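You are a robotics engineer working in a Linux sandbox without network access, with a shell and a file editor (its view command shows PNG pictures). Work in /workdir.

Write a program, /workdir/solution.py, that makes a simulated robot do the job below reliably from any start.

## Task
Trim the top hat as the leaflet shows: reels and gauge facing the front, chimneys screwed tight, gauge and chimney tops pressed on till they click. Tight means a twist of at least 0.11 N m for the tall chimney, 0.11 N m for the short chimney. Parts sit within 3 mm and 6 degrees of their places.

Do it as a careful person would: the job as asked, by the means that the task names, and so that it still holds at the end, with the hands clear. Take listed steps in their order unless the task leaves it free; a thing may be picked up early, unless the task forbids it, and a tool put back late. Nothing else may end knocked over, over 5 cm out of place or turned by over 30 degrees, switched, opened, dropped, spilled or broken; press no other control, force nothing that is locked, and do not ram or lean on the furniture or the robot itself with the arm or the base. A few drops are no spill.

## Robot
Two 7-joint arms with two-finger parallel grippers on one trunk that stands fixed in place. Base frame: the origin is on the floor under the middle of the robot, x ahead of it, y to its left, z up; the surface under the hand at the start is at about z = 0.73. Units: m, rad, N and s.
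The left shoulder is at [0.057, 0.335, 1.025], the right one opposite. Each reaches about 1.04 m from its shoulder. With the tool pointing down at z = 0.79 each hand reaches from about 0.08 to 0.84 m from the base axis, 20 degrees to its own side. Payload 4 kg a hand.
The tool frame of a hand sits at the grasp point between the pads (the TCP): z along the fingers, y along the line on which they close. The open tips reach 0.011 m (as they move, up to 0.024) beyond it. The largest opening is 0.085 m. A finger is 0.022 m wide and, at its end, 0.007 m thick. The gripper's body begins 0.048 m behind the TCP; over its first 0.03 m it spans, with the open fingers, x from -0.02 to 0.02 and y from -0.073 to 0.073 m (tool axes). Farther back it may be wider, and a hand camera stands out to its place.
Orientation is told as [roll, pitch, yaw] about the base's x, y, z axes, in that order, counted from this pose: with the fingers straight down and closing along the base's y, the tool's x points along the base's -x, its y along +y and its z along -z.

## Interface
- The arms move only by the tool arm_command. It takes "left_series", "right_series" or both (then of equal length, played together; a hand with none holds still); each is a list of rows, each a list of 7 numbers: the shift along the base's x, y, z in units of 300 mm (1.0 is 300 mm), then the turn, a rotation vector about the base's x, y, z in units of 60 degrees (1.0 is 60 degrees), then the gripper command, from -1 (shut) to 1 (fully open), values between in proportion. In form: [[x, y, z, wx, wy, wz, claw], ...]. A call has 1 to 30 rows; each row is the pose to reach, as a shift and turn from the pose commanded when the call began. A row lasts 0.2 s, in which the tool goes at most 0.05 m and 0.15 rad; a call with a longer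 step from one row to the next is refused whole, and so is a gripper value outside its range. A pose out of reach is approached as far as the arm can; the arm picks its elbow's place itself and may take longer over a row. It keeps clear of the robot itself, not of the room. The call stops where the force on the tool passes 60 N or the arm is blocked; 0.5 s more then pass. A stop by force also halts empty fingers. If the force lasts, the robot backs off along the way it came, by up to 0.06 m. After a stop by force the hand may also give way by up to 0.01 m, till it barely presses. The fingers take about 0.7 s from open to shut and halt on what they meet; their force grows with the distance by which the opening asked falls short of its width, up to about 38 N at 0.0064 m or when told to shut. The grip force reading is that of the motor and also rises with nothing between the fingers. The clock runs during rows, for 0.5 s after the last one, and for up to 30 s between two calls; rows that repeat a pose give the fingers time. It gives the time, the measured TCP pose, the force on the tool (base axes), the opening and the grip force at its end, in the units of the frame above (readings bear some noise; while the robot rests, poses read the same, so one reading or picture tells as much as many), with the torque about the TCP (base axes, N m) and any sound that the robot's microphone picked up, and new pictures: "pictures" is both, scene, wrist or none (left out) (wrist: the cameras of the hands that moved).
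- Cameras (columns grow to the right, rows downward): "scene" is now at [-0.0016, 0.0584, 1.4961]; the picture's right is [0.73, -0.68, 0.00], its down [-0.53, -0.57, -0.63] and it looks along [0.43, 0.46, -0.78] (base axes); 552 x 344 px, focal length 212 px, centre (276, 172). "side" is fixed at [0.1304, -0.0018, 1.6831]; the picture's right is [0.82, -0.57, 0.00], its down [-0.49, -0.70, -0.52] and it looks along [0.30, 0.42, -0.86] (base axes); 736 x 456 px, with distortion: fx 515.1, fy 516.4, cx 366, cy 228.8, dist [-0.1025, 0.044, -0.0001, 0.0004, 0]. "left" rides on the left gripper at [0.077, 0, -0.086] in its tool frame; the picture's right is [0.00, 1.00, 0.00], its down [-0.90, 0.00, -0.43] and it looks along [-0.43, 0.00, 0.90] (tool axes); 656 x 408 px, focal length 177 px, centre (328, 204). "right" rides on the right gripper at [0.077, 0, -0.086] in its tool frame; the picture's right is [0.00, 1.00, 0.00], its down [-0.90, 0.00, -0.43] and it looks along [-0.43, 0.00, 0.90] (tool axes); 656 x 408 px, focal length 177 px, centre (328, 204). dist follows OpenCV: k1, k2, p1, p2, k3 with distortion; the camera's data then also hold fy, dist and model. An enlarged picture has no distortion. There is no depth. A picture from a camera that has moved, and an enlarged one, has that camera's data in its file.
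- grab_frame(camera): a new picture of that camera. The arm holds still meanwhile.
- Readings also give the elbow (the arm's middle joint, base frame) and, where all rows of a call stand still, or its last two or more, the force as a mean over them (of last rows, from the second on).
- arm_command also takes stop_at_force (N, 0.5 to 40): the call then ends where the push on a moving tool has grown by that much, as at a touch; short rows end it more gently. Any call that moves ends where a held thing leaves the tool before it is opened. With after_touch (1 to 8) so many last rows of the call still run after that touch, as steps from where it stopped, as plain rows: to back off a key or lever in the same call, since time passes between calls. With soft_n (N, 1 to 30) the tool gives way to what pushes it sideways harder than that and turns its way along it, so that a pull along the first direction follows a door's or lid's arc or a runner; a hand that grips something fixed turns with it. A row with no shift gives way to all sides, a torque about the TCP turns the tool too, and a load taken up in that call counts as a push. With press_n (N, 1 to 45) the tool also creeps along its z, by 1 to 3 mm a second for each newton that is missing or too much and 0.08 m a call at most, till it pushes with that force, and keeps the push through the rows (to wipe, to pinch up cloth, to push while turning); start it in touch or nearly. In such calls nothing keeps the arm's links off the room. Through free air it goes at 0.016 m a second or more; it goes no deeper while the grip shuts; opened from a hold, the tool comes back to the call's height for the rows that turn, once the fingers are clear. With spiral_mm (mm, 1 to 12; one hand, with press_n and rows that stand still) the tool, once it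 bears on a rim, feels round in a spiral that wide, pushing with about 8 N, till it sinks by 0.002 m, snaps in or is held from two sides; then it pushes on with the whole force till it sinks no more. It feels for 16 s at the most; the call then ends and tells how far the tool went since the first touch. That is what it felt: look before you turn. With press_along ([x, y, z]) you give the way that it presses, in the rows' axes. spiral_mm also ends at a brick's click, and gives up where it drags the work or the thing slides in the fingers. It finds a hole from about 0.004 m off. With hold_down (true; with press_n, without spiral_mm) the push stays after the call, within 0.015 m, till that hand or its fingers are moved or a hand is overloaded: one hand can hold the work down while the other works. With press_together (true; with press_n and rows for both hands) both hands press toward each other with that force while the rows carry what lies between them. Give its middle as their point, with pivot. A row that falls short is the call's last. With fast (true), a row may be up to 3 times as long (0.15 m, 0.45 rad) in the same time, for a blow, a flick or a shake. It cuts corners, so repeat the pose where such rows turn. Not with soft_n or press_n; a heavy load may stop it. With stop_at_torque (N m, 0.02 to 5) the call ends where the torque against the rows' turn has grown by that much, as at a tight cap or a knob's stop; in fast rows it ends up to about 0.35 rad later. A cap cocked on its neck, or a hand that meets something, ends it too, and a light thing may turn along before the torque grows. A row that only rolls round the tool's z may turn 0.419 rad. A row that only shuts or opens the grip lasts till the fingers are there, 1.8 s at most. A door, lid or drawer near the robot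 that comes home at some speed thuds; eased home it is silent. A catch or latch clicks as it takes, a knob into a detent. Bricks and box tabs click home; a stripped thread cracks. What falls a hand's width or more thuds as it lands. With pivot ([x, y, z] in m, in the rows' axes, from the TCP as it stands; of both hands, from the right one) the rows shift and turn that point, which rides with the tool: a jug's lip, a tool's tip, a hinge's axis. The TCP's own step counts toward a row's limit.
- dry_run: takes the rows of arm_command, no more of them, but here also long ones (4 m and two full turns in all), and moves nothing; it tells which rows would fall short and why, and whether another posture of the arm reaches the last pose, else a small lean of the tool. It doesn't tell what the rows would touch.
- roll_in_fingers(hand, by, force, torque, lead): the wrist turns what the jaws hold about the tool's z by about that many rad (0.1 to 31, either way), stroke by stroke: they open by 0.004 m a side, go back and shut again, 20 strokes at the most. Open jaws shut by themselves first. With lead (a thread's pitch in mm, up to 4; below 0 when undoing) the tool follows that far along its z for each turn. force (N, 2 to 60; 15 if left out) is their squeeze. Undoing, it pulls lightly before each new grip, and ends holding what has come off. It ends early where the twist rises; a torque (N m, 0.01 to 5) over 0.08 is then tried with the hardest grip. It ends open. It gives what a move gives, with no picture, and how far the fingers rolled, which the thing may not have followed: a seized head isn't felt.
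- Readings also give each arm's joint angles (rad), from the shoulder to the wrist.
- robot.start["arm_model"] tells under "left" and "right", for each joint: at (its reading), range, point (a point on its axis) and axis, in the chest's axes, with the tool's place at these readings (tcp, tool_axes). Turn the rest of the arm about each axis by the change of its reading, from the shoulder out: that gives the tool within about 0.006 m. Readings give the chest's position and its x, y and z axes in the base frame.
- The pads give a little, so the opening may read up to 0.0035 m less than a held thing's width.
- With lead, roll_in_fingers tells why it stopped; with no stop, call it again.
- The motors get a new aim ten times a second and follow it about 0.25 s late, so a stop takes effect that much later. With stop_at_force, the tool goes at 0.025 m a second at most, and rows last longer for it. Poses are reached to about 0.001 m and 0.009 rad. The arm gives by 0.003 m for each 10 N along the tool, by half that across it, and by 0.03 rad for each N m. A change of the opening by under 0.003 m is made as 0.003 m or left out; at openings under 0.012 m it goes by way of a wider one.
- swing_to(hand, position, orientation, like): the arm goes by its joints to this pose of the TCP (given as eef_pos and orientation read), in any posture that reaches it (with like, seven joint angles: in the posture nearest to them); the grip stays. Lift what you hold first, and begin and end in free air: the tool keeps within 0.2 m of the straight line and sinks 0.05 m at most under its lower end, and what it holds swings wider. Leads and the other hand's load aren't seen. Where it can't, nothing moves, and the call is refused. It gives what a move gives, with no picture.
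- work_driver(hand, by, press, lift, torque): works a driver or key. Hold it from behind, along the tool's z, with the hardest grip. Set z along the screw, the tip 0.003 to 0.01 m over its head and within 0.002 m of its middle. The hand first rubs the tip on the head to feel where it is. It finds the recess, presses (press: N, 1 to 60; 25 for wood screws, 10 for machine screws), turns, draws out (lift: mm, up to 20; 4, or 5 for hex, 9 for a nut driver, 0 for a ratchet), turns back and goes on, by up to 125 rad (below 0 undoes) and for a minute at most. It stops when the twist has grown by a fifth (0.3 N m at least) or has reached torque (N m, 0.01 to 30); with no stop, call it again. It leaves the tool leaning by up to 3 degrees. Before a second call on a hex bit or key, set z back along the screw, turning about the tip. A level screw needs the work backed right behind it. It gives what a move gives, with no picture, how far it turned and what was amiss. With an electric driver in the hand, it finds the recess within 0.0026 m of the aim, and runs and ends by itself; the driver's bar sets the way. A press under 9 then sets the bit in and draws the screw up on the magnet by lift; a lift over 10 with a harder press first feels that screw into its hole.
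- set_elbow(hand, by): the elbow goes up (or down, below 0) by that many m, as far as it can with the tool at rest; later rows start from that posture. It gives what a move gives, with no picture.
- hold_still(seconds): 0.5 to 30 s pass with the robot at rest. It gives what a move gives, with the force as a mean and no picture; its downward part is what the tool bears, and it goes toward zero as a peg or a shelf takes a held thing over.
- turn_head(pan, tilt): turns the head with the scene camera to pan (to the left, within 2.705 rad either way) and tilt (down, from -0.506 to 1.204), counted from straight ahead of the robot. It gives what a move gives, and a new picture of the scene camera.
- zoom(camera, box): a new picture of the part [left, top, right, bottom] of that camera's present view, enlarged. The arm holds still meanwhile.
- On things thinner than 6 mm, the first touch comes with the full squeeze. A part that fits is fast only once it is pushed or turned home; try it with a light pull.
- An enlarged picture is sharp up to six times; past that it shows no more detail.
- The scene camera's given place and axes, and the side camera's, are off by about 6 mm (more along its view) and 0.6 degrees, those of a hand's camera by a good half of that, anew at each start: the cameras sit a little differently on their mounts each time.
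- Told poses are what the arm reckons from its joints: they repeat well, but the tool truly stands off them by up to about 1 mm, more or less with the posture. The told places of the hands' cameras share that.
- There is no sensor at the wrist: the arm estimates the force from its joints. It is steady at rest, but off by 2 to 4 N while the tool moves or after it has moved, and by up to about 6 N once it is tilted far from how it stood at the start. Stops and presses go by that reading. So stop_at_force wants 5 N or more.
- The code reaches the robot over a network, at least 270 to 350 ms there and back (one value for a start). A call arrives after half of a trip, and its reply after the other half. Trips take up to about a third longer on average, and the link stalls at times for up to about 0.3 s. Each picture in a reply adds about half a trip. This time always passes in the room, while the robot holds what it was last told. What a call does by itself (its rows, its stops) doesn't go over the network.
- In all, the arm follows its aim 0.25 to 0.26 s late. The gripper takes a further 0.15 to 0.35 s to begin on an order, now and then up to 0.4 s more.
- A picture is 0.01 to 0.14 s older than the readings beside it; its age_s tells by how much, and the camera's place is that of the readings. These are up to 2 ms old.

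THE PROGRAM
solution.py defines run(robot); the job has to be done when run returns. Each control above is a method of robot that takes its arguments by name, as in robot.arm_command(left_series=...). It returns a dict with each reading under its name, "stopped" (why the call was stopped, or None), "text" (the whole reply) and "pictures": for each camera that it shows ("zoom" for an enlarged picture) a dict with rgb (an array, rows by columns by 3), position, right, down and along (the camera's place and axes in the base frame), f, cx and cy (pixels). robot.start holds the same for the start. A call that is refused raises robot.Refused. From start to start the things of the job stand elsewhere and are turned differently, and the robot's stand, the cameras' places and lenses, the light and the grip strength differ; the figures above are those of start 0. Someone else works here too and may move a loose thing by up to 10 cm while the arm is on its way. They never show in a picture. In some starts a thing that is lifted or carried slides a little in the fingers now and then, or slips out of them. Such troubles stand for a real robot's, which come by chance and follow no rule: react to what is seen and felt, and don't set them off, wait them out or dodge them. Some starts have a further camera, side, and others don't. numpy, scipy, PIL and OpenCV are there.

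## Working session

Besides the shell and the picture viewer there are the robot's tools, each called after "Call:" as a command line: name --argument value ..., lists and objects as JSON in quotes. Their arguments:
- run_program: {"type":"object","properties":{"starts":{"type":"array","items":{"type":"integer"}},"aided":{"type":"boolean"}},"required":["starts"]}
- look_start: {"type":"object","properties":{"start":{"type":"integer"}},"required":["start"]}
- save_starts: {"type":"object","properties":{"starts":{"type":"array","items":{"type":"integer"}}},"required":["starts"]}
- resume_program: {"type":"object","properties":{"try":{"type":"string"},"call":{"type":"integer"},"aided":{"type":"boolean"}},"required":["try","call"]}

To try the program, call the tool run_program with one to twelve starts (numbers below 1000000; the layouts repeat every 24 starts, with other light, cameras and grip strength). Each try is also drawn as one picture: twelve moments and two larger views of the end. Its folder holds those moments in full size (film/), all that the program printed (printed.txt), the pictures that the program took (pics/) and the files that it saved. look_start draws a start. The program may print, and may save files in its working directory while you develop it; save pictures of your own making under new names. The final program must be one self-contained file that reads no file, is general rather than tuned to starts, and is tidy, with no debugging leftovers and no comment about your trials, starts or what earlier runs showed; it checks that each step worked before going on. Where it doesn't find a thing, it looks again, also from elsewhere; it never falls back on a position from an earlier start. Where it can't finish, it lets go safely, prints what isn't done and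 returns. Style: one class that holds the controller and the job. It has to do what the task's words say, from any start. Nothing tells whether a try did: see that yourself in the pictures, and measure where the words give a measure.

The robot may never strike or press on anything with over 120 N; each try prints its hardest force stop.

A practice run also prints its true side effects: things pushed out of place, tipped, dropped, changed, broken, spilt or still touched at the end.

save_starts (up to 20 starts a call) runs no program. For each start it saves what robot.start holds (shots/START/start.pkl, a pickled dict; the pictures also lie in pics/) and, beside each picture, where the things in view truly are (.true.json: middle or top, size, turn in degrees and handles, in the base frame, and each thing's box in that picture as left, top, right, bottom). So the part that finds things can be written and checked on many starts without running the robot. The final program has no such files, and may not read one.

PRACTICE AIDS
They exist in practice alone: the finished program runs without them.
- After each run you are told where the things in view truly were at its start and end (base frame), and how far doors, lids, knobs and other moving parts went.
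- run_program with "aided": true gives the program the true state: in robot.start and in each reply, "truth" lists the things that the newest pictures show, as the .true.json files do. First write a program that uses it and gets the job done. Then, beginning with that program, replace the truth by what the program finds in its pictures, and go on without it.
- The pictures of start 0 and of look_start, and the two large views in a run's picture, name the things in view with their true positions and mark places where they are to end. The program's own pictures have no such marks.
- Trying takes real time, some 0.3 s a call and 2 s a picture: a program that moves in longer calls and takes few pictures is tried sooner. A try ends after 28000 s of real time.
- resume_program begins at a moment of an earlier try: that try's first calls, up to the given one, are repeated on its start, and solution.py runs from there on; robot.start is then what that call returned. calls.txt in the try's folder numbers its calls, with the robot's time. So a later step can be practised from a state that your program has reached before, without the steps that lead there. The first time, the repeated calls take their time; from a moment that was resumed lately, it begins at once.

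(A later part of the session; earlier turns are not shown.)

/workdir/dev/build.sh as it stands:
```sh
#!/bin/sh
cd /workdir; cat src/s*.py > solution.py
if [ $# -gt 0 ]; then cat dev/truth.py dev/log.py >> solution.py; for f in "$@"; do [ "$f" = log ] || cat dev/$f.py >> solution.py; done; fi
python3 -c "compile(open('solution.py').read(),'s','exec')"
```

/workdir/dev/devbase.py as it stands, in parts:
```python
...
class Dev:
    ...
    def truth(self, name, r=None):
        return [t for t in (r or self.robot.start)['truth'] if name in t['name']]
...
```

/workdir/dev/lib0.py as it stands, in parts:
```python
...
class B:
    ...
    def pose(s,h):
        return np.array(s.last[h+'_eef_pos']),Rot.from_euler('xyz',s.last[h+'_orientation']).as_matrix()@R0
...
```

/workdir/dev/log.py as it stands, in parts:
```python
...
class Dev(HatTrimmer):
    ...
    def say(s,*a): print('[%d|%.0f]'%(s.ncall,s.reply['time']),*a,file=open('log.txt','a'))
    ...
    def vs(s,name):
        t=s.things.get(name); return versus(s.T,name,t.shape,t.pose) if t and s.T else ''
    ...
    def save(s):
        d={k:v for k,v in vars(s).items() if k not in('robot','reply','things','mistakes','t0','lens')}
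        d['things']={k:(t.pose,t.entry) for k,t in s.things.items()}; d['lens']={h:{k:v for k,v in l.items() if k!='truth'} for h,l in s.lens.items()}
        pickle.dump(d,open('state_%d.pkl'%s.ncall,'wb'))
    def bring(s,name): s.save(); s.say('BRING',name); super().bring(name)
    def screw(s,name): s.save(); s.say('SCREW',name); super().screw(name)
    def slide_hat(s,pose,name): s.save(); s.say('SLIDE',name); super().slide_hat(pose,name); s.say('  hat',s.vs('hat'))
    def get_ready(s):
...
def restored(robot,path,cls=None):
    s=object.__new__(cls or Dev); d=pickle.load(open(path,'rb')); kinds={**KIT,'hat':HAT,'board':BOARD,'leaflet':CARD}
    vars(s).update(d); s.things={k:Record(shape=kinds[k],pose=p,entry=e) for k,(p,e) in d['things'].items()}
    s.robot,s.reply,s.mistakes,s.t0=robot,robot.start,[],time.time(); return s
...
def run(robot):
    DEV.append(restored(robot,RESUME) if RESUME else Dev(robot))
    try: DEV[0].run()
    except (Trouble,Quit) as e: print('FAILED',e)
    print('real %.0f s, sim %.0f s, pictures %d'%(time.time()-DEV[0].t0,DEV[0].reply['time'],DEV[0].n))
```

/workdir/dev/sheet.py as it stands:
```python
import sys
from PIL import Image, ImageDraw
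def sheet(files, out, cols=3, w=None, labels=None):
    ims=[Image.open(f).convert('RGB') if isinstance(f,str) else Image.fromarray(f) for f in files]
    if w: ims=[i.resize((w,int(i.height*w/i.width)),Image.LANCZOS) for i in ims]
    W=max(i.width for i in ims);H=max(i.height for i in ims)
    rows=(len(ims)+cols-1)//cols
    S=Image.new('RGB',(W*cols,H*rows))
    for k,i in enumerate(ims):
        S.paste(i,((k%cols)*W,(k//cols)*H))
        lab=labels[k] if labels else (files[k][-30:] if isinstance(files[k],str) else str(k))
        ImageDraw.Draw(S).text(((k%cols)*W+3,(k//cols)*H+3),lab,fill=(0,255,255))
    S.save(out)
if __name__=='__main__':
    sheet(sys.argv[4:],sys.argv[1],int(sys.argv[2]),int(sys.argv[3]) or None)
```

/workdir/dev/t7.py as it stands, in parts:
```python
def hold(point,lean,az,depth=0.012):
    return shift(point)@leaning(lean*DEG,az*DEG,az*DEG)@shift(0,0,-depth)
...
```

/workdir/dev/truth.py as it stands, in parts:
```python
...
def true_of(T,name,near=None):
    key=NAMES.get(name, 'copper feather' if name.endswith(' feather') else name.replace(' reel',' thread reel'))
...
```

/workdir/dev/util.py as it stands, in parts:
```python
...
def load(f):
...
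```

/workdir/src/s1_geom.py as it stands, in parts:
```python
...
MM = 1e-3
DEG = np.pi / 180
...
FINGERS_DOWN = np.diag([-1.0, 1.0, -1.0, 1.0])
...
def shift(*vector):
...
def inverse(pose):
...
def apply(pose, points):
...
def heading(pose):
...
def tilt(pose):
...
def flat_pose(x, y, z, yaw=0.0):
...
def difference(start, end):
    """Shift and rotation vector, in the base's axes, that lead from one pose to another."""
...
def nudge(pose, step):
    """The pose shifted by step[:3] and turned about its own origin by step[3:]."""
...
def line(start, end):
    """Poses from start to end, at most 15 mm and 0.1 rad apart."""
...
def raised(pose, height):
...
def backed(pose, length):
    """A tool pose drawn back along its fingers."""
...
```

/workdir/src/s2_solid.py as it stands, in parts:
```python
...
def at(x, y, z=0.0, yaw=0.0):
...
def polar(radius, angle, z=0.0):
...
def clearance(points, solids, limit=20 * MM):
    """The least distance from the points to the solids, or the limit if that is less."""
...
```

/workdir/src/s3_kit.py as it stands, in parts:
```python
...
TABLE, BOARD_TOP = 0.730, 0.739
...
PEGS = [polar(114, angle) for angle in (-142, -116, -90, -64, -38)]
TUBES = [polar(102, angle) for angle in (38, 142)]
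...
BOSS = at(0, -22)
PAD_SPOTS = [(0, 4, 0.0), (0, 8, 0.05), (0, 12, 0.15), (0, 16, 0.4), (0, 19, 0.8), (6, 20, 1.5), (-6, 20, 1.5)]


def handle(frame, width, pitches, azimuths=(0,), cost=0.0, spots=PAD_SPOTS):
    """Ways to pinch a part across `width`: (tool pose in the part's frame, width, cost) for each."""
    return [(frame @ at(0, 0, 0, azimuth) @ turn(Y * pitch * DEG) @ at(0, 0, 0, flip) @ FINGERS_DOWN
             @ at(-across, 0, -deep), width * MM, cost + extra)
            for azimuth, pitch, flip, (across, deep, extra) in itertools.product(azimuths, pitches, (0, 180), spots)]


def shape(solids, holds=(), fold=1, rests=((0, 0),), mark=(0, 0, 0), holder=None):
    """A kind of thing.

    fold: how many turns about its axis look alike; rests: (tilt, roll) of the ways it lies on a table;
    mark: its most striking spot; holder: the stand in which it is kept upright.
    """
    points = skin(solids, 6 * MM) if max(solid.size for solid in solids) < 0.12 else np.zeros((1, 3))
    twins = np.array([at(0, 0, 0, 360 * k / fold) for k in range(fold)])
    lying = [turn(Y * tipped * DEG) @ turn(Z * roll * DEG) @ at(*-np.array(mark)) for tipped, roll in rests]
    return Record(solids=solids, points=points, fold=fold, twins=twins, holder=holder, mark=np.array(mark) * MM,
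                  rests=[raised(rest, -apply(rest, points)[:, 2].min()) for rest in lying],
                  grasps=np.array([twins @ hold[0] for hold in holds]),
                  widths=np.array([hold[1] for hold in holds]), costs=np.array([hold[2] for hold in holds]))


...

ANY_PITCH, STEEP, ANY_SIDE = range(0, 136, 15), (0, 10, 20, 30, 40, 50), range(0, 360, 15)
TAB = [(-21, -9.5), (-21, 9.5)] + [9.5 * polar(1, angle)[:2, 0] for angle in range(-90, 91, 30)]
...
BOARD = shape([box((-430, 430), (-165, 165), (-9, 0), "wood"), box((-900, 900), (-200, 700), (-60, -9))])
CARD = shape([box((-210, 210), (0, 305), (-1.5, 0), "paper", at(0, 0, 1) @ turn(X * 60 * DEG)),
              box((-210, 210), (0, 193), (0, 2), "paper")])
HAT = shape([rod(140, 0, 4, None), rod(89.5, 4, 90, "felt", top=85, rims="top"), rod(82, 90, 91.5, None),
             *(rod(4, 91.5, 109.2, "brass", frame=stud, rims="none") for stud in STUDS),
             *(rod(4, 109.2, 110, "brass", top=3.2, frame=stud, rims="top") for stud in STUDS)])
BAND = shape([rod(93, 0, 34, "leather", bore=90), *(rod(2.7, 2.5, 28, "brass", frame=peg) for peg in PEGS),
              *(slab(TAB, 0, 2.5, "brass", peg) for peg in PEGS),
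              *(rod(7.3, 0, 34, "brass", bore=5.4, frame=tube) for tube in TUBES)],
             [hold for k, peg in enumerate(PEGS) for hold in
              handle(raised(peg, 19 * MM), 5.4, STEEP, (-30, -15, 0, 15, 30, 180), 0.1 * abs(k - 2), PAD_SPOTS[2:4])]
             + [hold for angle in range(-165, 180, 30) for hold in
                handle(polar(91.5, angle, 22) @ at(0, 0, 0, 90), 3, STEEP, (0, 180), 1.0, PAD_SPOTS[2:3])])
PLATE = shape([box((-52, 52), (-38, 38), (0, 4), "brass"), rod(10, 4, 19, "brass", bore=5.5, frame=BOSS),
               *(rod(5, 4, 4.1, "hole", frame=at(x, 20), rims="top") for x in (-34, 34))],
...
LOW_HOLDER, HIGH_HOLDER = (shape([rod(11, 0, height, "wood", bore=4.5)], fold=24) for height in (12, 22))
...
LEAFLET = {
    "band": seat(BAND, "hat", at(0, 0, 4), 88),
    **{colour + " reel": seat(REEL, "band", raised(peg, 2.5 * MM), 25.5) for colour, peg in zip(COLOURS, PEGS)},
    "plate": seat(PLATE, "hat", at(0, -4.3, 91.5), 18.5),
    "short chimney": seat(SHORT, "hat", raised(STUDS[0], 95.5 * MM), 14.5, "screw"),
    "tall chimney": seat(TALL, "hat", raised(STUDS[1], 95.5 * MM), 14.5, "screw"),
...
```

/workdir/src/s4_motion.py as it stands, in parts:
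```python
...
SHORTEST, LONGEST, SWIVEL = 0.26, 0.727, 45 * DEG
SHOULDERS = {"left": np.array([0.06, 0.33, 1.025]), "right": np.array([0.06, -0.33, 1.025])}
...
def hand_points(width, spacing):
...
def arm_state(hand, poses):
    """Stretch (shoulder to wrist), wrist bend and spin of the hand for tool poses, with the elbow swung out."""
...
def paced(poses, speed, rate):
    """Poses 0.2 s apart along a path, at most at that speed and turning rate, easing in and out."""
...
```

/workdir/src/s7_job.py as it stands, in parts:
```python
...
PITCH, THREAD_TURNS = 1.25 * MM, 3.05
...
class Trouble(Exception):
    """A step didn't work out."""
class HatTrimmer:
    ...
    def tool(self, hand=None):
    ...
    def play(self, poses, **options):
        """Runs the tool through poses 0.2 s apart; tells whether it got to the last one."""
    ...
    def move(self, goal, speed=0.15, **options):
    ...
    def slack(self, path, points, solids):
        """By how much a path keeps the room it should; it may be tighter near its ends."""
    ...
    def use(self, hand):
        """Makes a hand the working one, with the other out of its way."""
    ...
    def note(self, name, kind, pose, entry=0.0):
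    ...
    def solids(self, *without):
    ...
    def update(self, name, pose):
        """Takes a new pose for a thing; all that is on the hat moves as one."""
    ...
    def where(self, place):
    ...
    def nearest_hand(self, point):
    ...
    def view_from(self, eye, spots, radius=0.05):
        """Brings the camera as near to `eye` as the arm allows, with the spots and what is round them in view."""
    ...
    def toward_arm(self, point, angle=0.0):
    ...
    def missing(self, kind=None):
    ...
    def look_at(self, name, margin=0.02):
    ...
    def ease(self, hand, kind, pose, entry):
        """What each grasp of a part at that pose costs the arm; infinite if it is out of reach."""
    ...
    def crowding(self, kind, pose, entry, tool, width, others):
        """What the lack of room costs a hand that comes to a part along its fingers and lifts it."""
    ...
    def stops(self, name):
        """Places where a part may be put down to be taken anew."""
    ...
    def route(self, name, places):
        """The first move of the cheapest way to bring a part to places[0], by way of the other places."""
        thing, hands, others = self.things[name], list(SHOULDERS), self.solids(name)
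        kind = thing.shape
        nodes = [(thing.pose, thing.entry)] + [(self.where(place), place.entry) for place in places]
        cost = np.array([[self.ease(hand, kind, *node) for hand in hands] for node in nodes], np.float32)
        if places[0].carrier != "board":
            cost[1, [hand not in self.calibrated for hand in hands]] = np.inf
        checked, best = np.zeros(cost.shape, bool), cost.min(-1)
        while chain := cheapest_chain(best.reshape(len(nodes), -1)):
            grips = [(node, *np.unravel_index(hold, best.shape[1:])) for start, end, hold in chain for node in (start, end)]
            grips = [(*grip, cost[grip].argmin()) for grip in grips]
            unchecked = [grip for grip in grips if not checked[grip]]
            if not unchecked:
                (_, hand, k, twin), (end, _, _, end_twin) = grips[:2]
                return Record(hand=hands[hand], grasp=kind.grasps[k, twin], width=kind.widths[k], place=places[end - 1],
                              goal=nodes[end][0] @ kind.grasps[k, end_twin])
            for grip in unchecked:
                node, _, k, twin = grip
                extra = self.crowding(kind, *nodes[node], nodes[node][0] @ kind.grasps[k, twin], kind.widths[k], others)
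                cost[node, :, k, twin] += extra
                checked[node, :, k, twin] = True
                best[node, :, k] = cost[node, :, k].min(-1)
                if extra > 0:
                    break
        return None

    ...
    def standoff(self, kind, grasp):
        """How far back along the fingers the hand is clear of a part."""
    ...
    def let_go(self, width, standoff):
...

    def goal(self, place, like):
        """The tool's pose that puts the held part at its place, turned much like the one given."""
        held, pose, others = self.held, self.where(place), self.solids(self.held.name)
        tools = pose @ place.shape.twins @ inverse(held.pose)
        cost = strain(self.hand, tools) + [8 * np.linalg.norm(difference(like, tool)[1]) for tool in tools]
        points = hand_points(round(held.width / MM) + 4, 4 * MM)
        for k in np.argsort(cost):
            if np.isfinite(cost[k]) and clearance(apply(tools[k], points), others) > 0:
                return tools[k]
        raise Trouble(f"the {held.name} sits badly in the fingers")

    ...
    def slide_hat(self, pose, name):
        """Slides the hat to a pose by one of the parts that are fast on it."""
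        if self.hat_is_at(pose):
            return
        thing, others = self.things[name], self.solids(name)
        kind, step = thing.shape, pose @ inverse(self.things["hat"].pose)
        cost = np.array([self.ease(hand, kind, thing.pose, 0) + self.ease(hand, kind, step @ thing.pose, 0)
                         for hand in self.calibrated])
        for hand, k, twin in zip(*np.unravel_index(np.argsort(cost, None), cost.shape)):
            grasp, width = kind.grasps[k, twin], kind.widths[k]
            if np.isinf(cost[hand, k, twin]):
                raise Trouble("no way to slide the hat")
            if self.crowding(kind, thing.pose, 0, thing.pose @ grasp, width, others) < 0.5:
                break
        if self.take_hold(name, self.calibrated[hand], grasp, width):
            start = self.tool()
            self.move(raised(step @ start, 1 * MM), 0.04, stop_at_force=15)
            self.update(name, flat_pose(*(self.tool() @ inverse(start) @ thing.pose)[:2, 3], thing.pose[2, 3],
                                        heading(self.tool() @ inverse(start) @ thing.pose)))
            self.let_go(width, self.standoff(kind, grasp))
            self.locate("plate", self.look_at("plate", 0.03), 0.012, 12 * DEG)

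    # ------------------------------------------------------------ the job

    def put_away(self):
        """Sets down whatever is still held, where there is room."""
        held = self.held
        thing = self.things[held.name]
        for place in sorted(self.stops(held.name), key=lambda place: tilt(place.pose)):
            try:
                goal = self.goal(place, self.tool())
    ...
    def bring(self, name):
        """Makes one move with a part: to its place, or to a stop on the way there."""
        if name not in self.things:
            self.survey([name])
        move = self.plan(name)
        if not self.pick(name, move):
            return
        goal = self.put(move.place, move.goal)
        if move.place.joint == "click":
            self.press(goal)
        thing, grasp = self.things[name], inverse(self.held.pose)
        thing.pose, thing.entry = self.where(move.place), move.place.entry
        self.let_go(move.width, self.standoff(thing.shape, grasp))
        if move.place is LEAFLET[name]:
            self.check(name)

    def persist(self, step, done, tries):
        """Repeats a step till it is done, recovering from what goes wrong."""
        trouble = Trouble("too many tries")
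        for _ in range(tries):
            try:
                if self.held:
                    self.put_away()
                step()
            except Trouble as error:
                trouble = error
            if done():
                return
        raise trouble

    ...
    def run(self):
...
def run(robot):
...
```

View /workdir/dev/a.png

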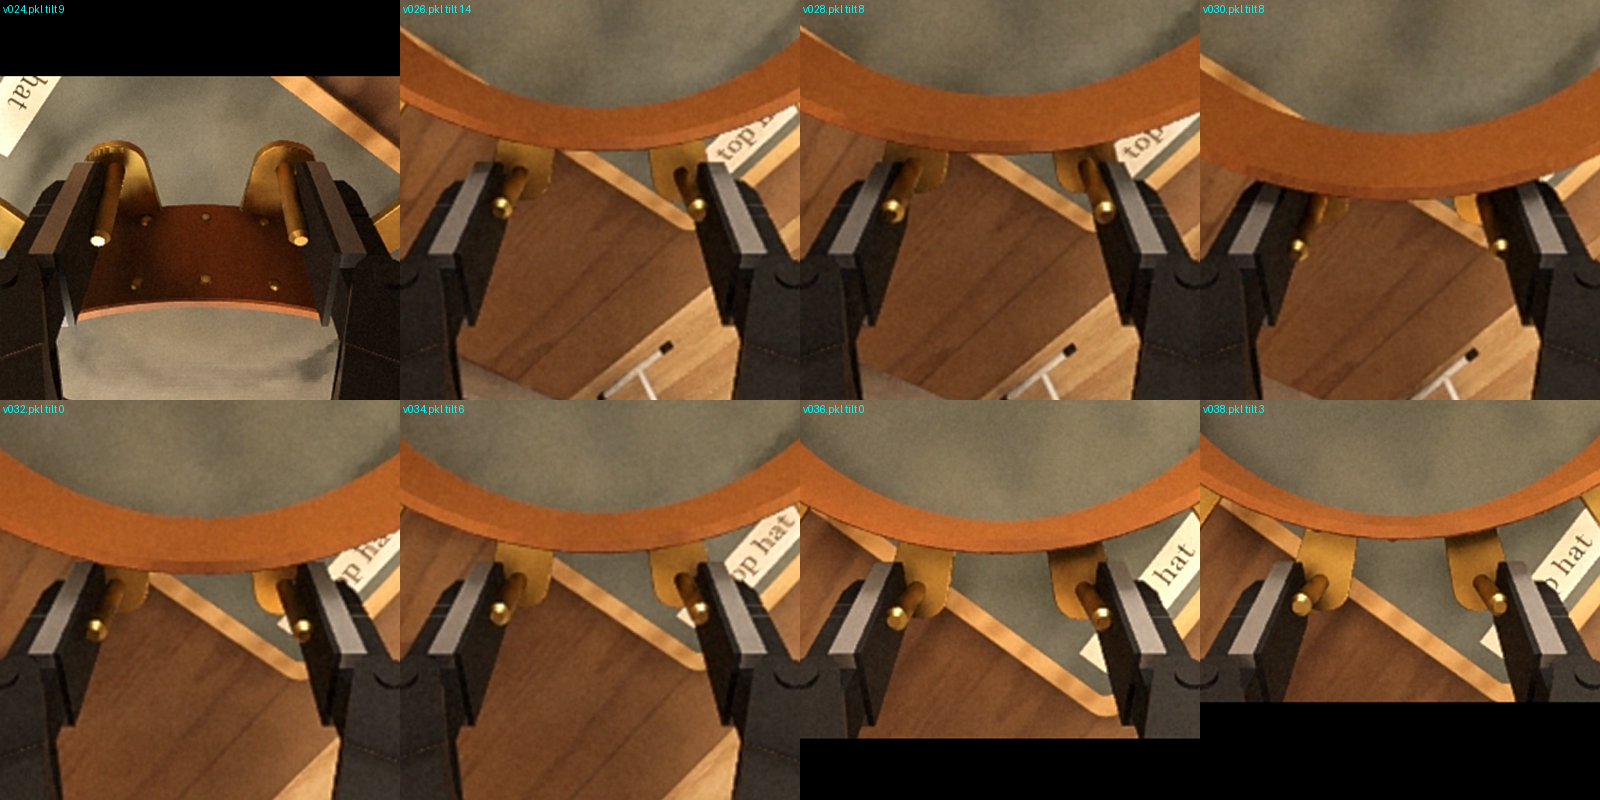

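```bash
cd /workdir; python3 - <<'E'
s=open('src/s3_kit.py').read()
old=s[s.index('             [hold for k, peg in enumerate(PEGS)'):s.index('PLATE = shape(')]
new='''             [hold for angle in (-129, -103, -77, -51) for pitch in (15, 20, 25, 30, 40, 50) for hold in
              handle(polar(111, angle, 15), 56.7, [pitch], spots=[(0, 8.2 + pitch / 8.5, 0.3 * (pitch < 20))])]
             + [hold for angle in range(-165, 180, 15) for hold in
                handle(polar(91.5, angle, 20) @ at(0, 0, 0, 90), 3, STEEP, (0, 180), 1.0, PAD_SPOTS[2:3])])
'''
s=s.replace(old,new)
open('src/s3_kit.py','w').write(s)
s=open('src/s7_job.py').read()
old=s[s.index('        if self.take_hold(name, self.calibrated[hand], grasp, width):'):s.index('    # ------------------------------------------------------------ the job')]
new='''        self.drag(name, Record(hand=self.calibrated[hand], grasp=grasp, width=width), step @ thing.pose, "plate")

'''
s=s.replace(old,new)
s=s.replace('''    def goal(self, place, like):''','''    def drag(self, name, move, pose, landmark):
        """Slides a thing over the board to a pose, and looks at the landmark to see where it has got to."""
        if not self.take_hold(name, move.hand, move.grasp, move.width):
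            return
        thing, others = self.things[name], self.solids(name, "board", *self.on_hat * (name in self.on_hat))
        grasp, rim = inverse(thing.pose) @ self.tool(), thing.shape.points
        corner = shift((pose - thing.pose)[:3, 3]) @ thing.pose
        ways = [line(thing.pose, pose), line(thing.pose, corner)[:-1] + line(corner, pose)]
        way = max(ways, key=lambda way: min(self.slack(way, rim, others), 0))
        if self.slack(way, rim, others) > -8 * MM:
            self.play(paced([self.tool()] + [raised(step @ grasp, MM) for step in way], 0.05, 0.3), stop_at_force=15)
            reached = self.tool() @ inverse(grasp)
            self.update(name, flat_pose(*reached[:2, 3], pose[2, 3], heading(reached)))
        self.let_go(move.width, self.standoff(thing.shape, grasp))
        self.locate(landmark, self.look_at(landmark, 0.03), 0.015, 15 * DEG)

    def goal(self, place, like):''')
s=s.replace('''        move = self.plan(name)
        if not self.pick''','''        move = self.plan(name)
        if name == "band" and move.place.carrier == "board":
            return self.drag(name, move, self.where(move.place), name)
        if not self.pick''')
s=s.replace('''        trouble = Trouble("too many tries")
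        for _ in range(tries):
            try:''','''        reason = "it took too many tries"
        for _ in range(tries):
            if done():
                return
            try:''').replace('''            except Trouble as error:
                trouble = error
            if done():
                return
        raise trouble''','''            except Trouble as trouble:
                reason = str(trouble)
        if not done():
            raise Trouble(reason)''')
open('src/s7_job.py','w').write(s)
E
cat > dev/mock.py <<'E'
exec(open('/workdir/dev/lib.py').read()); exec(open('/workdir/dev/truth.py').read())
class R:
    class Refused(Exception): pass
CARDAT={0:(1,185),1:(-8,185),2:(3,176),3:(14,194),4:(-16,189),5:(13,186),6:(9,170),7:(-6,179),8:(7,176),9:(-54,192),10:(-25,200),11:(8,185)}
def from_truth(t,kind,name):
    c=np.array(t['centre'])
    if t['tilt']<15:
        p=flat_pose(*c[:2],t['foot_top_z'][0] if t['tilt']<1 else 0.739,t['yaw']*DEG)
        return p@at(0,14.8)@at(0,0,0,BYAW) if name=='band' else p
    rest=min(kind.rests,key=lambda r:abs(tilt(r)/DEG-t['tilt']))
    return flat_pose(*c[:2],0.73 if c[2]<0.745 and name=='cone' else 0.739,t['yaw']*DEG+YAW)@rest
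class Mock(HatTrimmer):
    def __init__(s,n):
        r=R(); r.start=pickle.load(open(f'shots/{n}/start.pkl','rb')); super().__init__(r); s.reply=dict(r.start); s.clock=0; s.pics=0; s.log=[]; s.n=n
        s.T=[]
        for f in glob.glob(f'shots/{n}/pics/*.true.json'):
            T=json.load(open(f)); T=T if isinstance(T,list) else T['things']
            s.T+=[t for t in T if not any(t['centre']==o['centre'] for o in s.T)]
        s.want=0
    def call(s,name,**a):
        if name=='arm_command':
            rows=np.array(a[s.hand+'_series']); T0=s.tool(); prev=T0
            for r in rows:
                T=nudge(T0,np.r_[r[:3]*0.3,r[3:6]*60*DEG]); d,w=difference(prev,T); prev=T
                assert np.linalg.norm(d)<0.05 and np.linalg.norm(w)<0.15,(d,w)
                st=arm_state(s.hand,T)
                if (st[0]>0.733 or st[0]<0.24 or st[1]>2.1 or abs(st[2])>2.95) and not(s.log and s.log[-1][0]=='!'): s.log.append('!reach%s'%np.round(st,3))
            s.clock+=0.2*len(rows)+0.85
            s.reply[s.hand+'_eef_pos']=T[:3,3]; s.reply[s.hand+'_orientation']=Rotation.from_matrix((T@FINGERS_DOWN)[:3,:3]).as_euler('xyz')
            s.reply[s.hand+'_gripper_width']=s.opening[s.hand] or s.want
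            j=[0]*7; j[6]=arm_state(s.hand,T)[2]*(1 if s.hand=='left' else -1); j[1]=1; s.reply[s.hand+'_joint angles']=j; s.reply['text']='click'
        return s.reply
    def swivel(s): return SWIVEL
    def well_posed(s): return True
    def working_pose(s):
        t0=time.time(); p=super().working_pose(); d,w=difference(s.home,p); s.log.append('hat %.0f %.0f %.0fs'%(np.linalg.norm(d)*1e3,w[2]/DEG,time.time()-t0)); return p
    def picture(s,*a): s.pics+=1; return Record()
    def locate(s,*a,**k): return True
    def look_in_hand(s): s.pics+=1
    def take_hold(s,name,hand,grasp,width): s.want=width; return super().take_hold(name,hand,grasp,width)
    def hat_turn(s,axis): s.pics+=1; return 10*DEG if list(s.turns.values())[-1]>3.1 else 0
    def check(s,name):
        s.on_hat.append(name); s.pics+=1
        if LEAFLET[name].joint=='screw': s.turns[name]=0.; s.things[name].pose=raised(s.things[name].pose,PITCH*THREAD_TURNS)
        if name==STOP: raise SystemExit
    def get_ready(s):
        t=true_of(s.T,'hat'); H=flat_pose(*t['centre'][:2],BOARD_TOP,t['yaw']*DEG); top=apply(H,0.09*Z)
        s.use(s.nearest_hand(top)); s.view_from(top+0.12*s.toward_arm(top)+0.3*Z,top)
        s.note('hat',HAT,H); s.note('board',BOARD,H); s.note('leaflet',CARD,H@at(*CARDAT.get(s.n,(0,185)),-9))
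        s.calibrated=[h for h in SHOULDERS if h==s.hand or np.linalg.norm(H[:2,3]-SHOULDERS[h][:2])<0.87]
        F=[t for t in s.T if 'feather' in t['name']]
        for name,p in LEAFLET.items():
            t=F.pop() if 'feather' in name else true_of(s.T,name)
            s.note(name,p.shape,from_truth(t,p.shape,name))
            if p.shape.holder and t['tilt']<5:
                s.things[name].entry=p.shape.holder.solids[0].z[1]; s.note(s.missing(p.shape.holder)[0],p.shape.holder,s.things[name].pose)
        if 'gauge holder' not in s.things: s.note('gauge holder',LOW_HOLDER,H@at(180,120))
    def plan(s,name):
        t0=time.time(); m=super().plan(name); lean=lambda T:np.arccos(min(1,-T[2,2]))/DEG; P=s.things[name].pose@m.grasp
        s.log.append('%s:%s %.0f/%.0f%s%s%s'%(name[:3]+name[-1],m.hand[0],lean(P),lean(m.goal),'v'*bool(min(P[2,0],m.goal[2,0])<-0.1),'' if m.place is LEAFLET[name] else '(stop w%.0f)'%(m.width*1e3),' %.0fs'%(time.time()-t0) if time.time()-t0>1.5 else '')); return m
    def strokes(s,name):
        t0=time.time(); r=super().strokes(name); s.log.append('screw:%s %.0f sw%.0f %.0fs'%(r[0][0],np.arccos(min(1,-r[1][2,2]))/DEG,r[3]/DEG,time.time()-t0)); return r
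YAW=0; BYAW=0; STOP=None
def mock(n):
    m=Mock(n); t0=time.time()
    try: m.run()
    except Trouble as e: m.log.append('FAIL '+str(e))
    except SystemExit: pass
    print(n,'cpu %.0f sim %.0f pics %d'%(time.time()-t0,m.clock,m.pics),', '.join(m.log),flush=True)
if __name__=='__main__':
  if sys.argv[1]=='band':
    STOP='band'
    for n in map(int,sys.argv[2:]):
        for BYAW in (0,90,180,270): mock(n)
  else:
    for n in map(int,sys.argv[1:]): mock(n)
E
export OMP_NUM_THREADS=1; timeout 500 python3 dev/mock.py band 0 2 3 4 5 > /tmp/o1 2>&1 & timeout 500 python3 dev/mock.py band 6 7 8 9 10 11 1 > /tmp/o2 2>&1; wait; cat /tmp/o1 /tmp/o2 | cut -c1-220
```

```text
0 cpu 0 sim 32 pics 4 !reach[0.492 1.594 3.123], band:l 15/15
0 cpu 3 sim 53 pics 6 !reach[0.492 1.594 3.123], band:l 0/0(stop w3) 2s, band:l 20/20
0 cpu 2 sim 45 pics 6 !reach[0.492 1.594 3.123], band:l 20/20(stop w57) 2s, band:l 20/20
0 cpu 0 sim 30 pics 4 !reach[0.492 1.594 3.123], band:l 20/20
2 cpu 0 sim 29 pics 4 band:l 20/20
2 cpu 1 sim 44 pics 6 band:l 40/40(stop w3), band:l 20/20
2 cpu 1 sim 59 pics 8 band:l 40/40(stop w3), band:l 30/30(stop w3), band:l 20/20
2 cpu 1 sim 29 pics 4 band:l 40/40
3 cpu 2 sim 8 pics 0 !reach[ 0.528  1.495 -2.976], FAIL no way to bring the band to its place
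3 cpu 2 sim 8 pics 0 !reach[ 0.528  1.495 -2.976], FAIL no way to bring the band to its place
3 cpu 0 sim 36 pics 4 !reach[ 0.528  1.495 -2.976], band:l 30/30
3 cpu 0 sim 36 pics 4 !reach[ 0.528  1.495 -2.976], band:l 30/30
4 cpu 1 sim 33 pics 4 band:l 40/40
4 cpu 2 sim 7 pics 0 FAIL no way to bring the band to its place
4 cpu 2 sim 7 pics 0 FAIL no way to bring the band to its place
4 cpu 0 sim 29 pics 4 band:l 25/25
5 cpu 0 sim 31 pics 4 band:l 25/25
5 cpu 1 sim 57 pics 8 band:l 40/40(stop w3), band:l 30/30(stop w3), band:l 20/20
5 cpu 1 sim 47 pics 6 band:l 40/40(stop w3), band:l 40/40
5 cpu 0 sim 29 pics 4 band:l 25/25
6 cpu 3 sim 46 pics 6 !reach[ 0.574  1.696 -3.068], band:l 20/20(stop w57) 2s, band:l 20/20
6 cpu 0 sim 30 pics 4 !reach[ 0.574  1.696 -3.068], band:l 20/20
6 cpu 0 sim 31 pics 4 !reach[ 0.574  1.696 -3.068], band:l 15/15
6 cpu 0 sim 34 pics 4 !reach[ 0.574  1.696 -3.068], band:l 15/15
7 cpu 2 sim 44 pics 6 !reach[0.54  1.627 2.981], band:l 20/20(stop w57) 2s, band:l 15/15
7 cpu 0 sim 29 pics 4 !reach[0.54  1.627 2.981], band:l 20/20
7 cpu 0 sim 32 pics 4 !reach[0.54  1.627 2.981], band:l 15/15
7 cpu 3 sim 51 pics 6 !reach[0.54  1.627 2.981], band:l 0/0(stop w3) 2s, band:l 20/20
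8 cpu 1 sim 45 pics 6 band:l 30/30(stop w3), band:l 20/20
8 cpu 1 sim 48 pics 6 band:l 40/40(stop w3), band:l 30/30
8 cpu 0 sim 29 pics 4 band:l 20/20
8 cpu 0 sim 29 pics 4 band:l 20/20
9 cpu 3 sim 49 pics 6 !reach[0.407 1.468 3.041], band:l 15/15(stop w57) 2s, band:l 20/20
9 cpu 0 sim 31 pics 4 !reach[0.407 1.468 3.041], band:l 20/20
9 cpu 0 sim 32 pics 4 !reach[0.407 1.468 3.041], band:l 20/20
9 cpu 1 sim 35 pics 4 !reach[0.407 1.468 3.041], band:l 20/20
10 cpu 1 sim 48 pics 6 !reach[ 0.499  1.462 -2.973], band:l 40/40(stop w3), band:l 20/20
10 cpu 1 sim 42 pics 6 !reach[ 0.499  1.462 -2.973], band:l 30/30(stop w3), band:l 20/20
10 cpu 0 sim 29 pics 4 !reach[ 0.499  1.462 -2.973], band:l 20/20
10 cpu 0 sim 32 pics 4 !reach[ 0.499  1.462 -2.973], band:l 20/20
11 cpu 0 sim 29 pics 4 !reach[0.561 1.537 3.127], band:l 20/20
11 cpu 0 sim 31 pics 4 !reach[0.561 1.537 3.127], band:l 15/15
11 cpu 2 sim 51 pics 6 !reach[0.561 1.537 3.127], band:l 0/0(stop w3), band:l 20/20
11 cpu 2 sim 43 pics 6 !reach[0.561 1.537 3.127], band:l 20/20(stop w57), band:l 20/20
1 cpu 0 sim 30 pics 4 !reach[0.532 1.604 2.993], band:l 20/20
1 cpu 0 sim 33 pics 4 !reach[0.532 1.604 2.993], band:l 15/15
1 cpu 2 sim 51 pics 6 !reach[0.532 1.604 2.993], band:l 0/0(stop w3) 2s, band:l 20/20
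1 cpu 3 sim 43 pics 6 !reach[0.532 1.604 2.993], band:l 20/20(stop w57) 2s, band:l 20/20
```

```bash
cd /workdir; python3 - <<'E'
s=open('src/s3_kit.py').read()
old=s[s.index('             [hold for angle in (-129, -103'):s.index('PLATE = shape(')]
new='''             [hold for angle in (-129, -103, -77, -51) for pitch in (15, 20, 25, 30, 40, 50, 58) for hold in
              handle(polar(111, angle, 15), 56.7, [pitch], spots=[(0, 8.2 + pitch / 8.5, 0.3 * (pitch < 20))])],
             drags=[hold for angle in range(-165, 180, 15) for hold in
                    handle(polar(91.5, angle, 20) @ at(0, 0, 0, 90), 3, FLATTER, (0, 180), 1.0, PAD_SPOTS[2:3])]
             + [hold for tube in TUBES for hold in
                handle(raised(tube, 22 * MM), 14.6, FLATTER[2:], (-15, 0, 15), 1.5, PAD_SPOTS[4:5])])
'''
s=s.replace(old,new)
s=s.replace('''ANY_PITCH, STEEP, ANY_SIDE = range(0, 136, 15), (0, 10, 20, 30, 40, 50), range(0, 360, 15)''','''ANY_PITCH, STEEP, FLATTER, ANY_SIDE = range(0, 136, 15), range(0, 51, 10), range(0, 61, 10), range(0, 360, 15)''')
s=s.replace("def shape(solids, holds=(), fold=1, rests=((0, 0),), mark=(0, 0, 0), holder=None):","def shape(solids, holds=(), fold=1, rests=((0, 0),), mark=(0, 0, 0), holder=None, drags=()):")
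s=s.replace('''    mark: its most striking spot; holder: the stand in which it is kept upright.
    """
''','''    mark: its most striking spot; holder: the stand in which it is kept upright;
    drags: further holds that are too weak to lift it by.
    """
    lifts, holds = np.arange(len(holds) + len(drags)) < len(holds), [*holds, *drags]
''')
s=s.replace("grasps=np.array([twins @ hold[0] for hold in holds]),","grasps=np.array([twins @ hold[0] for hold in holds]), lifts=lifts,")
open('src/s3_kit.py','w').write(s)
s=open('src/s7_job.py').read()
s=s.replace('''        if places[0].carrier != "board":
            cost[1, [hand not in self.calibrated for hand in hands]] = np.inf
''','''        cost[1, [hand not in self.calibrated for hand in hands]] = cost[1, :, ~kind.lifts] = np.inf
''')
s=s.replace('''if name == "band" and move.place.carrier == "board":''','''if move.place.carrier == "board" and not self.things[name].shape.lifts.all():''')
open('src/s7_job.py','w').write(s)
E
export OMP_NUM_THREADS=1; timeout 500 python3 dev/mock.py band 2 3 4  > /tmp/o1 2>&1 & timeout 500 python3 dev/mock.py band 5 8 10 > /tmp/o2 2>&1; wait; cat /tmp/o1 /tmp/o2 | sed 's/!reach[^]]*],//' | cut -c1-220
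```

```text
2 cpu 0 sim 29 pics 4 band:l 20/20
2 cpu 1 sim 44 pics 6 band:l 40/40(stop w3), band:l 20/20
2 cpu 1 sim 59 pics 8 band:l 40/40(stop w3), band:l 30/30(stop w3), band:l 20/20
2 cpu 1 sim 29 pics 4 band:l 40/40
3 cpu 2 sim 8 pics 0  FAIL no way to bring the band to its place
3 cpu 2 sim 8 pics 0  FAIL no way to bring the band to its place
3 cpu 1 sim 36 pics 4  band:l 30/30
3 cpu 0 sim 36 pics 4  band:l 30/30
4 cpu 1 sim 33 pics 4 band:l 40/40
4 cpu 2 sim 7 pics 0 FAIL no way to bring the band to its place
4 cpu 3 sim 7 pics 0 FAIL no way to bring the band to its place
4 cpu 0 sim 29 pics 4 band:l 25/25
5 cpu 0 sim 31 pics 4 band:l 25/25
5 cpu 1 sim 57 pics 8 band:l 40/40(stop w3), band:l 30/30(stop w3), band:l 20/20
5 cpu 1 sim 47 pics 6 band:l 40/40(stop w3), band:l 40/40
5 cpu 0 sim 29 pics 4 band:l 25/25
8 cpu 1 sim 45 pics 6 band:l 30/30(stop w3), band:l 20/20
8 cpu 1 sim 48 pics 6 band:l 40/40(stop w3), band:l 30/30
8 cpu 0 sim 29 pics 4 band:l 20/20
8 cpu 0 sim 29 pics 4 band:l 20/20
10 cpu 1 sim 48 pics 6  band:l 40/40(stop w3), band:l 20/20
10 cpu 1 sim 42 pics 6  band:l 30/30(stop w3), band:l 20/20
10 cpu 0 sim 29 pics 4  band:l 20/20
10 cpu 0 sim 32 pics 4  band:l 20/20
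```

```bash
cd /workdir; cat > dev/c12.py <<'E'
exec(open('/workdir/dev/mock.py').read().split("if __name__")[0])
for n,BYAW in ((3,0),(4,90)):
    m=Mock(n); m.get_ready(); t=m.things['band']; H=m.things['hat'].pose; r=inverse(H)@t.pose
    print(n,np.round(r[:3,3]*1e3),heading(r)/DEG,'dist',np.linalg.norm((t.pose[:3,3]-SHOULDERS['left'])[:2]), 'shoulder in hat',np.round(apply(inverse(H),SHOULDERS['left'])*1e3))
    c=m.ease('left',BAND,t.pose,0)[:,0]; ok=np.flatnonzero(np.isfinite(c)); oth=m.solids('band')
    for k in ok: print('   ',k,BAND.widths[k],'%.1f'%c[k],np.round(BAND.grasps[k,0,:3,3]*1e3),'lean %.0f'%(np.arccos(-BAND.grasps[k,0,2,2])/DEG),m.crowding(BAND,t.pose,0,t.pose@BAND.grasps[k,0],BAND.widths[k],oth))
    S=m.stops('band'); print(len(S),{tuple(np.round(p.pose[:2,3]*1e3)) for p in S})
E
OMP_NUM_THREADS=1 python3 dev/c12.py | cut -c1-150 | head -60
```

```text
3 [-362.   48.    0.] 158.99999999999997 dist 0.9703442047938822 shoulder in hat [ 222. -727.  286.]
    82 0.003 5.3 [-91. -14.  26.] lean 60 inf
    514 0.003 3.9 [15. 91. 28.] lean 50 inf
    515 0.003 6.7 [15. 91. 28.] lean 50 inf
    516 0.003 4.5 [14. 91. 26.] lean 60 inf
    542 0.003 4.2 [-9. 92. 28.] lean 50 inf
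    543 0.003 6.8 [-9. 92. 28.] lean 50 inf
    544 0.003 4.6 [-10.  92.  26.] lean 60 inf
    732 0.0146 4.1 [-86.  70.  38.] lean 30 inf
    734 0.0146 4.0 [-88.  73.  37.] lean 40 inf
    742 0.0146 3.6 [-88.  69.  38.] lean 30 inf
    744 0.0146 4.0 [-90.  70.  37.] lean 40 inf
    752 0.0146 3.7 [-89.  67.  38.] lean 30 inf
    754 0.0146 4.0 [-92.  68.  37.] lean 40 inf
    755 0.0146 6.4 [-92.  68.  37.] lean 40 inf
    756 0.0146 4.8 [-94.  68.  34.] lean 50 inf
    757 0.0146 7.3 [-94.  68.  34.] lean 50 inf
    758 0.0146 5.8 [-96.  69.  32.] lean 60 inf
72 {(np.float64(-320.0), np.float64(-60.0)), (np.float64(-320.0), np.float64(-20.0)), (np.float64(-320.0), np.float64(20.0))}
4 [-335.   -3.    0.] -151.00000000000003 dist 0.9630794595413021 shoulder in hat [ 346. -684.  286.]
    80 0.003 4.0 [-91. -15.  28.] lean 50 inf
    430 0.003 3.3 [75. 54. 28.] lean 50 inf
    431 0.003 6.2 [75. 54. 28.] lean 50 inf
    432 0.003 4.1 [74. 55. 26.] lean 60 inf
    458 0.003 3.4 [58. 71. 28.] lean 50 inf
    459 0.003 6.0 [58. 71. 28.] lean 50 inf
    460 0.003 4.2 [57. 72. 26.] lean 60 inf
    488 0.003 4.8 [37. 84. 26.] lean 60 inf
    670 0.003 5.0 [-74.  55.  26.] lean 60 inf
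    734 0.0146 3.6 [-88.  73.  37.] lean 40 inf
    735 0.0146 6.0 [-88.  73.  37.] lean 40 inf
    736 0.0146 4.4 [-89.  74.  34.] lean 50 inf
    737 0.0146 6.8 [-89.  74.  34.] lean 50 inf
    738 0.0146 5.4 [-90.  76.  32.] lean 60 inf
    746 0.0146 4.7 [-92.  72.  34.] lean 50 inf
    747 0.0146 7.2 [-92.  72.  34.] lean 50 inf
    748 0.0146 5.4 [-93.  73.  32.] lean 60 inf
72 {(np.float64(-320.0), np.float64(-60.0)), (np.float64(-320.0), np.float64(-20.0)), (np.float64(-320.0), np.float64(0.0))}
```

```bash
cd /workdir; cat > dev/c13.py <<'E'
exec(open('/workdir/dev/lib.py').read())
def room(h,w): return min(clearance(apply(backed(h,l),hand_points(round(w+10),3*MM)),BAND.solids) for l in (0,.015,.035))*1e3
for z in (24,27,30):
  for sp in [(0,16,0),(0,19,0),(6,18,0),(-6,18,0)]:
    print('tube',z,sp[:2],[ '%.1f'%room(handle(raised(TUBES[0],z*MM),14.6,[p],spots=[sp])[0][0],14.6) for p in (20,30,40,50,60)],
      'wall',['%.1f'%room(handle(polar(91.5,90,z)@at(0,0,0,90),3,[p],spots=[sp])[0][0],3) for p in (0,20,30,40,50,60)])
E
OMP_NUM_THREADS=1 python3 dev/c13.py
```

```text
tube 24 (0, 16) ['-1.5', '-1.5', '-1.5', '-1.5', '-1.4'] wall ['4.3', '3.6', '3.0', '2.1', '0.5', '-1.5']
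tube 24 (0, 19) ['-1.4', '-1.4', '-1.4', '-1.0', '0.0'] wall ['4.3', '3.6', '3.0', '2.1', '0.5', '-1.5']
tube 24 (6, 18) ['3.1', '2.5', '2.1', '2.0', '2.1'] wall ['3.3', '2.3', '1.4', '-0.1', '-1.3', '-1.5']
tube 24 (-6, 18) ['-1.4', '-1.4', '-1.4', '-1.4', '-1.4'] wall ['3.3', '3.1', '3.2', '3.3', '2.7', '0.5']
tube 27 (0, 16) ['-1.5', '-1.5', '-1.5', '-1.5', '-1.4'] wall ['4.3', '3.8', '3.4', '2.6', '1.2', '-0.9']
tube 27 (0, 19) ['-1.4', '-1.4', '-1.4', '-1.0', '0.0'] wall ['4.3', '3.8', '3.4', '2.6', '1.2', '-1.1']
tube 27 (6, 18) ['3.1', '2.5', '2.1', '2.0', '2.1'] wall ['3.3', '2.5', '1.8', '0.5', '-1.3', '-1.5']
tube 27 (-6, 18) ['-1.4', '-1.3', '-1.4', '-1.4', '-0.0'] wall ['3.3', '3.1', '3.2', '3.3', '3.4', '2.0']
tube 30 (0, 16) ['-1.5', '-1.5', '-1.4', '-1.5', '-0.9'] wall ['4.3', '4.0', '3.7', '3.1', '2.2', '0.2']
tube 30 (0, 19) ['-1.4', '-1.4', '-0.8', '0.1', '1.5'] wall ['4.3', '4.1', '3.7', '3.1', '2.2', '0.2']
tube 30 (6, 18) ['3.1', '2.5', '2.1', '2.0', '2.1'] wall ['3.3', '2.8', '2.2', '1.2', '-0.4', '-1.5']
tube 30 (-6, 18) ['-1.2', '-1.2', '-1.2', '-0.6', '0.6'] wall ['3.3', '3.1', '3.2', '3.8', '4.1', '3.2']
```

```bash
cd /workdir; python3 - <<'E'
s=open('src/s3_kit.py').read()
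old=s[s.index('             drags=[hold for angle'):s.index('PLATE = shape(')]
new='''             drags=[hold for angle in range(-165, 180, 15) for hold in
                    handle(polar(91.5, angle, 26) @ at(0, 0, 0, 90), 3, FLATTER, (0, 180), 1.0, PAD_EDGES)]
             + [hold for tube in TUBES for hold in
                handle(raised(tube, 22 * MM), 14.6, FLATTER[2:], (-10, 0, 10), 1.5, PAD_EDGES)])
'''
s=s.replace(old,new)
s=s.replace('''

def handle(''','''PAD_EDGES = [(5.5, 16.5, 0.0), (-5.5, 16.5, 0.0)]


def handle(''',1).replace("(-6, 20, 1.5)]\n\nPAD_EDGES","(-6, 20, 1.5)]\nPAD_EDGES")
open('src/s3_kit.py','w').write(s)
E
sed -n 8,14p src/s3_kit.py; export OMP_NUM_THREADS=1; timeout 500 python3 dev/mock.py band 2 3 4  > /tmp/o1 2>&1 & timeout 500 python3 dev/mock.py band 5 8 10 > /tmp/o2 2>&1; wait; cat /tmp/o1 /tmp/o2 | sed 's/!reach[^]]*],//' | cut -c1-220 | grep -E "stop|FAIL"
```

```text
BOSS = at(0, -22)
PAD_SPOTS = [(0, 4, 0.0), (0, 8, 0.05), (0, 12, 0.15), (0, 16, 0.4), (0, 19, 0.8), (6, 20, 1.5), (-6, 20, 1.5)]
PAD_EDGES = [(5.5, 16.5, 0.0), (-5.5, 16.5, 0.0)]


def handle(frame, width, pitches, azimuths=(0,), cost=0.0, spots=PAD_SPOTS):
    """Ways to pinch a part across `width`: (tool pose in the part's frame, width, cost) for each."""
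2 cpu 1 sim 44 pics 6 band:l 40/40(stop w3), band:l 20/20
2 cpu 1 sim 49 pics 6 band:l 50/50(stop w3), band:l 50/50
3 cpu 1 sim 52 pics 6  band:l 50/50(stop w3), band:l 20/20
3 cpu 1 sim 51 pics 6  band:l 30/30(stop w15), band:l 25/25
4 cpu 1 sim 60 pics 8 band:l 50/50(stop w3), band:l 40/40(stop w3), band:l 30/30
4 cpu 1 sim 45 pics 6 band:l 50/50(stop w3), band:l 20/20
5 cpu 1 sim 47 pics 6 band:l 50/50(stop w3), band:l 20/20
5 cpu 1 sim 44 pics 6 band:l 50/50(stop w3), band:l 20/20
8 cpu 1 sim 44 pics 6 band:l 30/30(stop w3), band:l 20/20
8 cpu 1 sim 48 pics 6 band:l 50/50(stop w3), band:l 20/20
10 cpu 1 sim 48 pics 6  band:l 40/40(stop w3), band:l 20/20
10 cpu 1 sim 42 pics 6  band:l 40/40(stop w3), band:l 20/20
```

```bash
cd /workdir; python3 - <<'E'
s=open('dev/log.py').read()
s=s.replace("open('state_%d.pkl'%s.ncall,'wb')","open('state_%d_%d.pkl'%(s.ncall,s.reply['time']*10),'wb')")
s=s.replace("    DEV.append(restored(robot,RESUME) if RESUME else Dev(robot))","""    now=robot.start['time']
    if now>1:
        import glob,os
        F=sorted(glob.glob('/workdir/runs/*/state_*_*.pkl'),key=lambda f:(round(abs(int(f[:-4].split('_')[-1])-int(now*10))/3),-os.path.getmtime(f))); print('resumed from',F[0],now)
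    DEV.append(restored(robot,F[0]) if now>1 else Dev(robot))""")
s=s.replace("    def slide_hat(s,pose,name)","    def drag(s,name,move,pose,mark): super().drag(name,move,pose,mark); s.say('  dragged',name,s.vs(name),'to goal',np.round(np.r_[difference(s.things[name].pose,pose)][[0,1,5]]/(MM,MM,DEG),1))\n    def slide_hat(s,pose,name)")
open('dev/log.py','w').write(s)
E
mv runs/023_start6/state_37.pkl runs/023_start6/state_37_1088.pkl; dev/build.sh log
```

```text
(no output)
```

Call:
resume_program --try "023_start6" --call 37 --aided true

```text
start 6: the program ran to its end; ended at 300 s after 113 calls; force stops 0; side effects: th red is still touched; picture: runs/026_start6/film.png
truly, at the start (base frame, m): felt top hat middle [0.45, 0.5, 0.794], turned -90.0 degrees; leather hatband middle [0.431, 0.821, 0.756], turned -156.0 degrees; red thread reel middle [0.325, 0.23, 0.757], turned -90.0 degrees; yellow thread reel middle [0.325, 0.35, 0.757], turned -90.0 degrees; green thread reel middle [0.33, 0.17, 0.757], turned -90.0 degrees; blue thread reel middle [0.325, 0.29, 0.757], turned -90.0 degrees; purple thread reel middle [0.385, 0.195, 0.757], turned -90.0 degrees; copper feather middle [0.575, 0.245, 0.8], turned -90.0 degrees; copper feather middle [0.575, 0.185, 0.8], turned -90.0 degrees; crown plate middle [0.476, 0.275, 0.748], turned -90.0 degrees; tall chimney middle [0.51, 0.175, 0.773], turned -90.0 degrees; cone cowl middle [0.265, 0.148, 0.744], turned -86.0 degrees; short chimney middle [0.445, 0.175, 0.762], turned -90.0 degrees; ball whistle middle [0.261, 0.235, 0.743], turned 4.0 degrees; steam gauge middle [0.57, 0.32, 0.769], turned -90.0 degrees; grey project board middle [0.45, 0.5, 0.746], turned -90.0 degrees
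truly, at the end (base frame, m): felt top hat middle [0.45, 0.5, 0.794], turned -90.0 degrees; leather hatband middle [0.434, 0.501, 0.76], turned -92.0 degrees; red thread reel middle [0.385, 0.587, 0.803], turned -23.0 degrees; yellow thread reel middle [0.325, 0.35, 0.757], turned -90.0 degrees; green thread reel middle [0.33, 0.17, 0.757], turned -90.0 degrees; blue thread reel middle [0.325, 0.29, 0.757], turned -90.0 degrees; purple thread reel middle [0.385, 0.195, 0.757], turned -90.0 degrees; copper feather middle [0.575, 0.245, 0.8], turned -90.0 degrees; copper feather middle [0.575, 0.185, 0.8], turned -90.0 degrees; crown plate middle [0.476, 0.275, 0.748], turned -90.0 degrees; tall chimney middle [0.51, 0.175, 0.773], turned -90.0 degrees; cone cowl middle [0.265, 0.148, 0.744], turned -86.0 degrees; short chimney middle [0.445, 0.175, 0.762], turned -90.0 degrees; ball whistle middle [0.261, 0.235, 0.743], turned 4.0 degrees; steam gauge middle [0.57, 0.32, 0.769], turned -90.0 degrees; grey project board middle [0.45, 0.5, 0.746], turned -90.0 degrees
resumed from /workdir/runs/023_start6/state_37_1088.pkl 108.8
FAILED the red reel won't go onto its place
real 378 s, sim 300 s, pictures 44
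```

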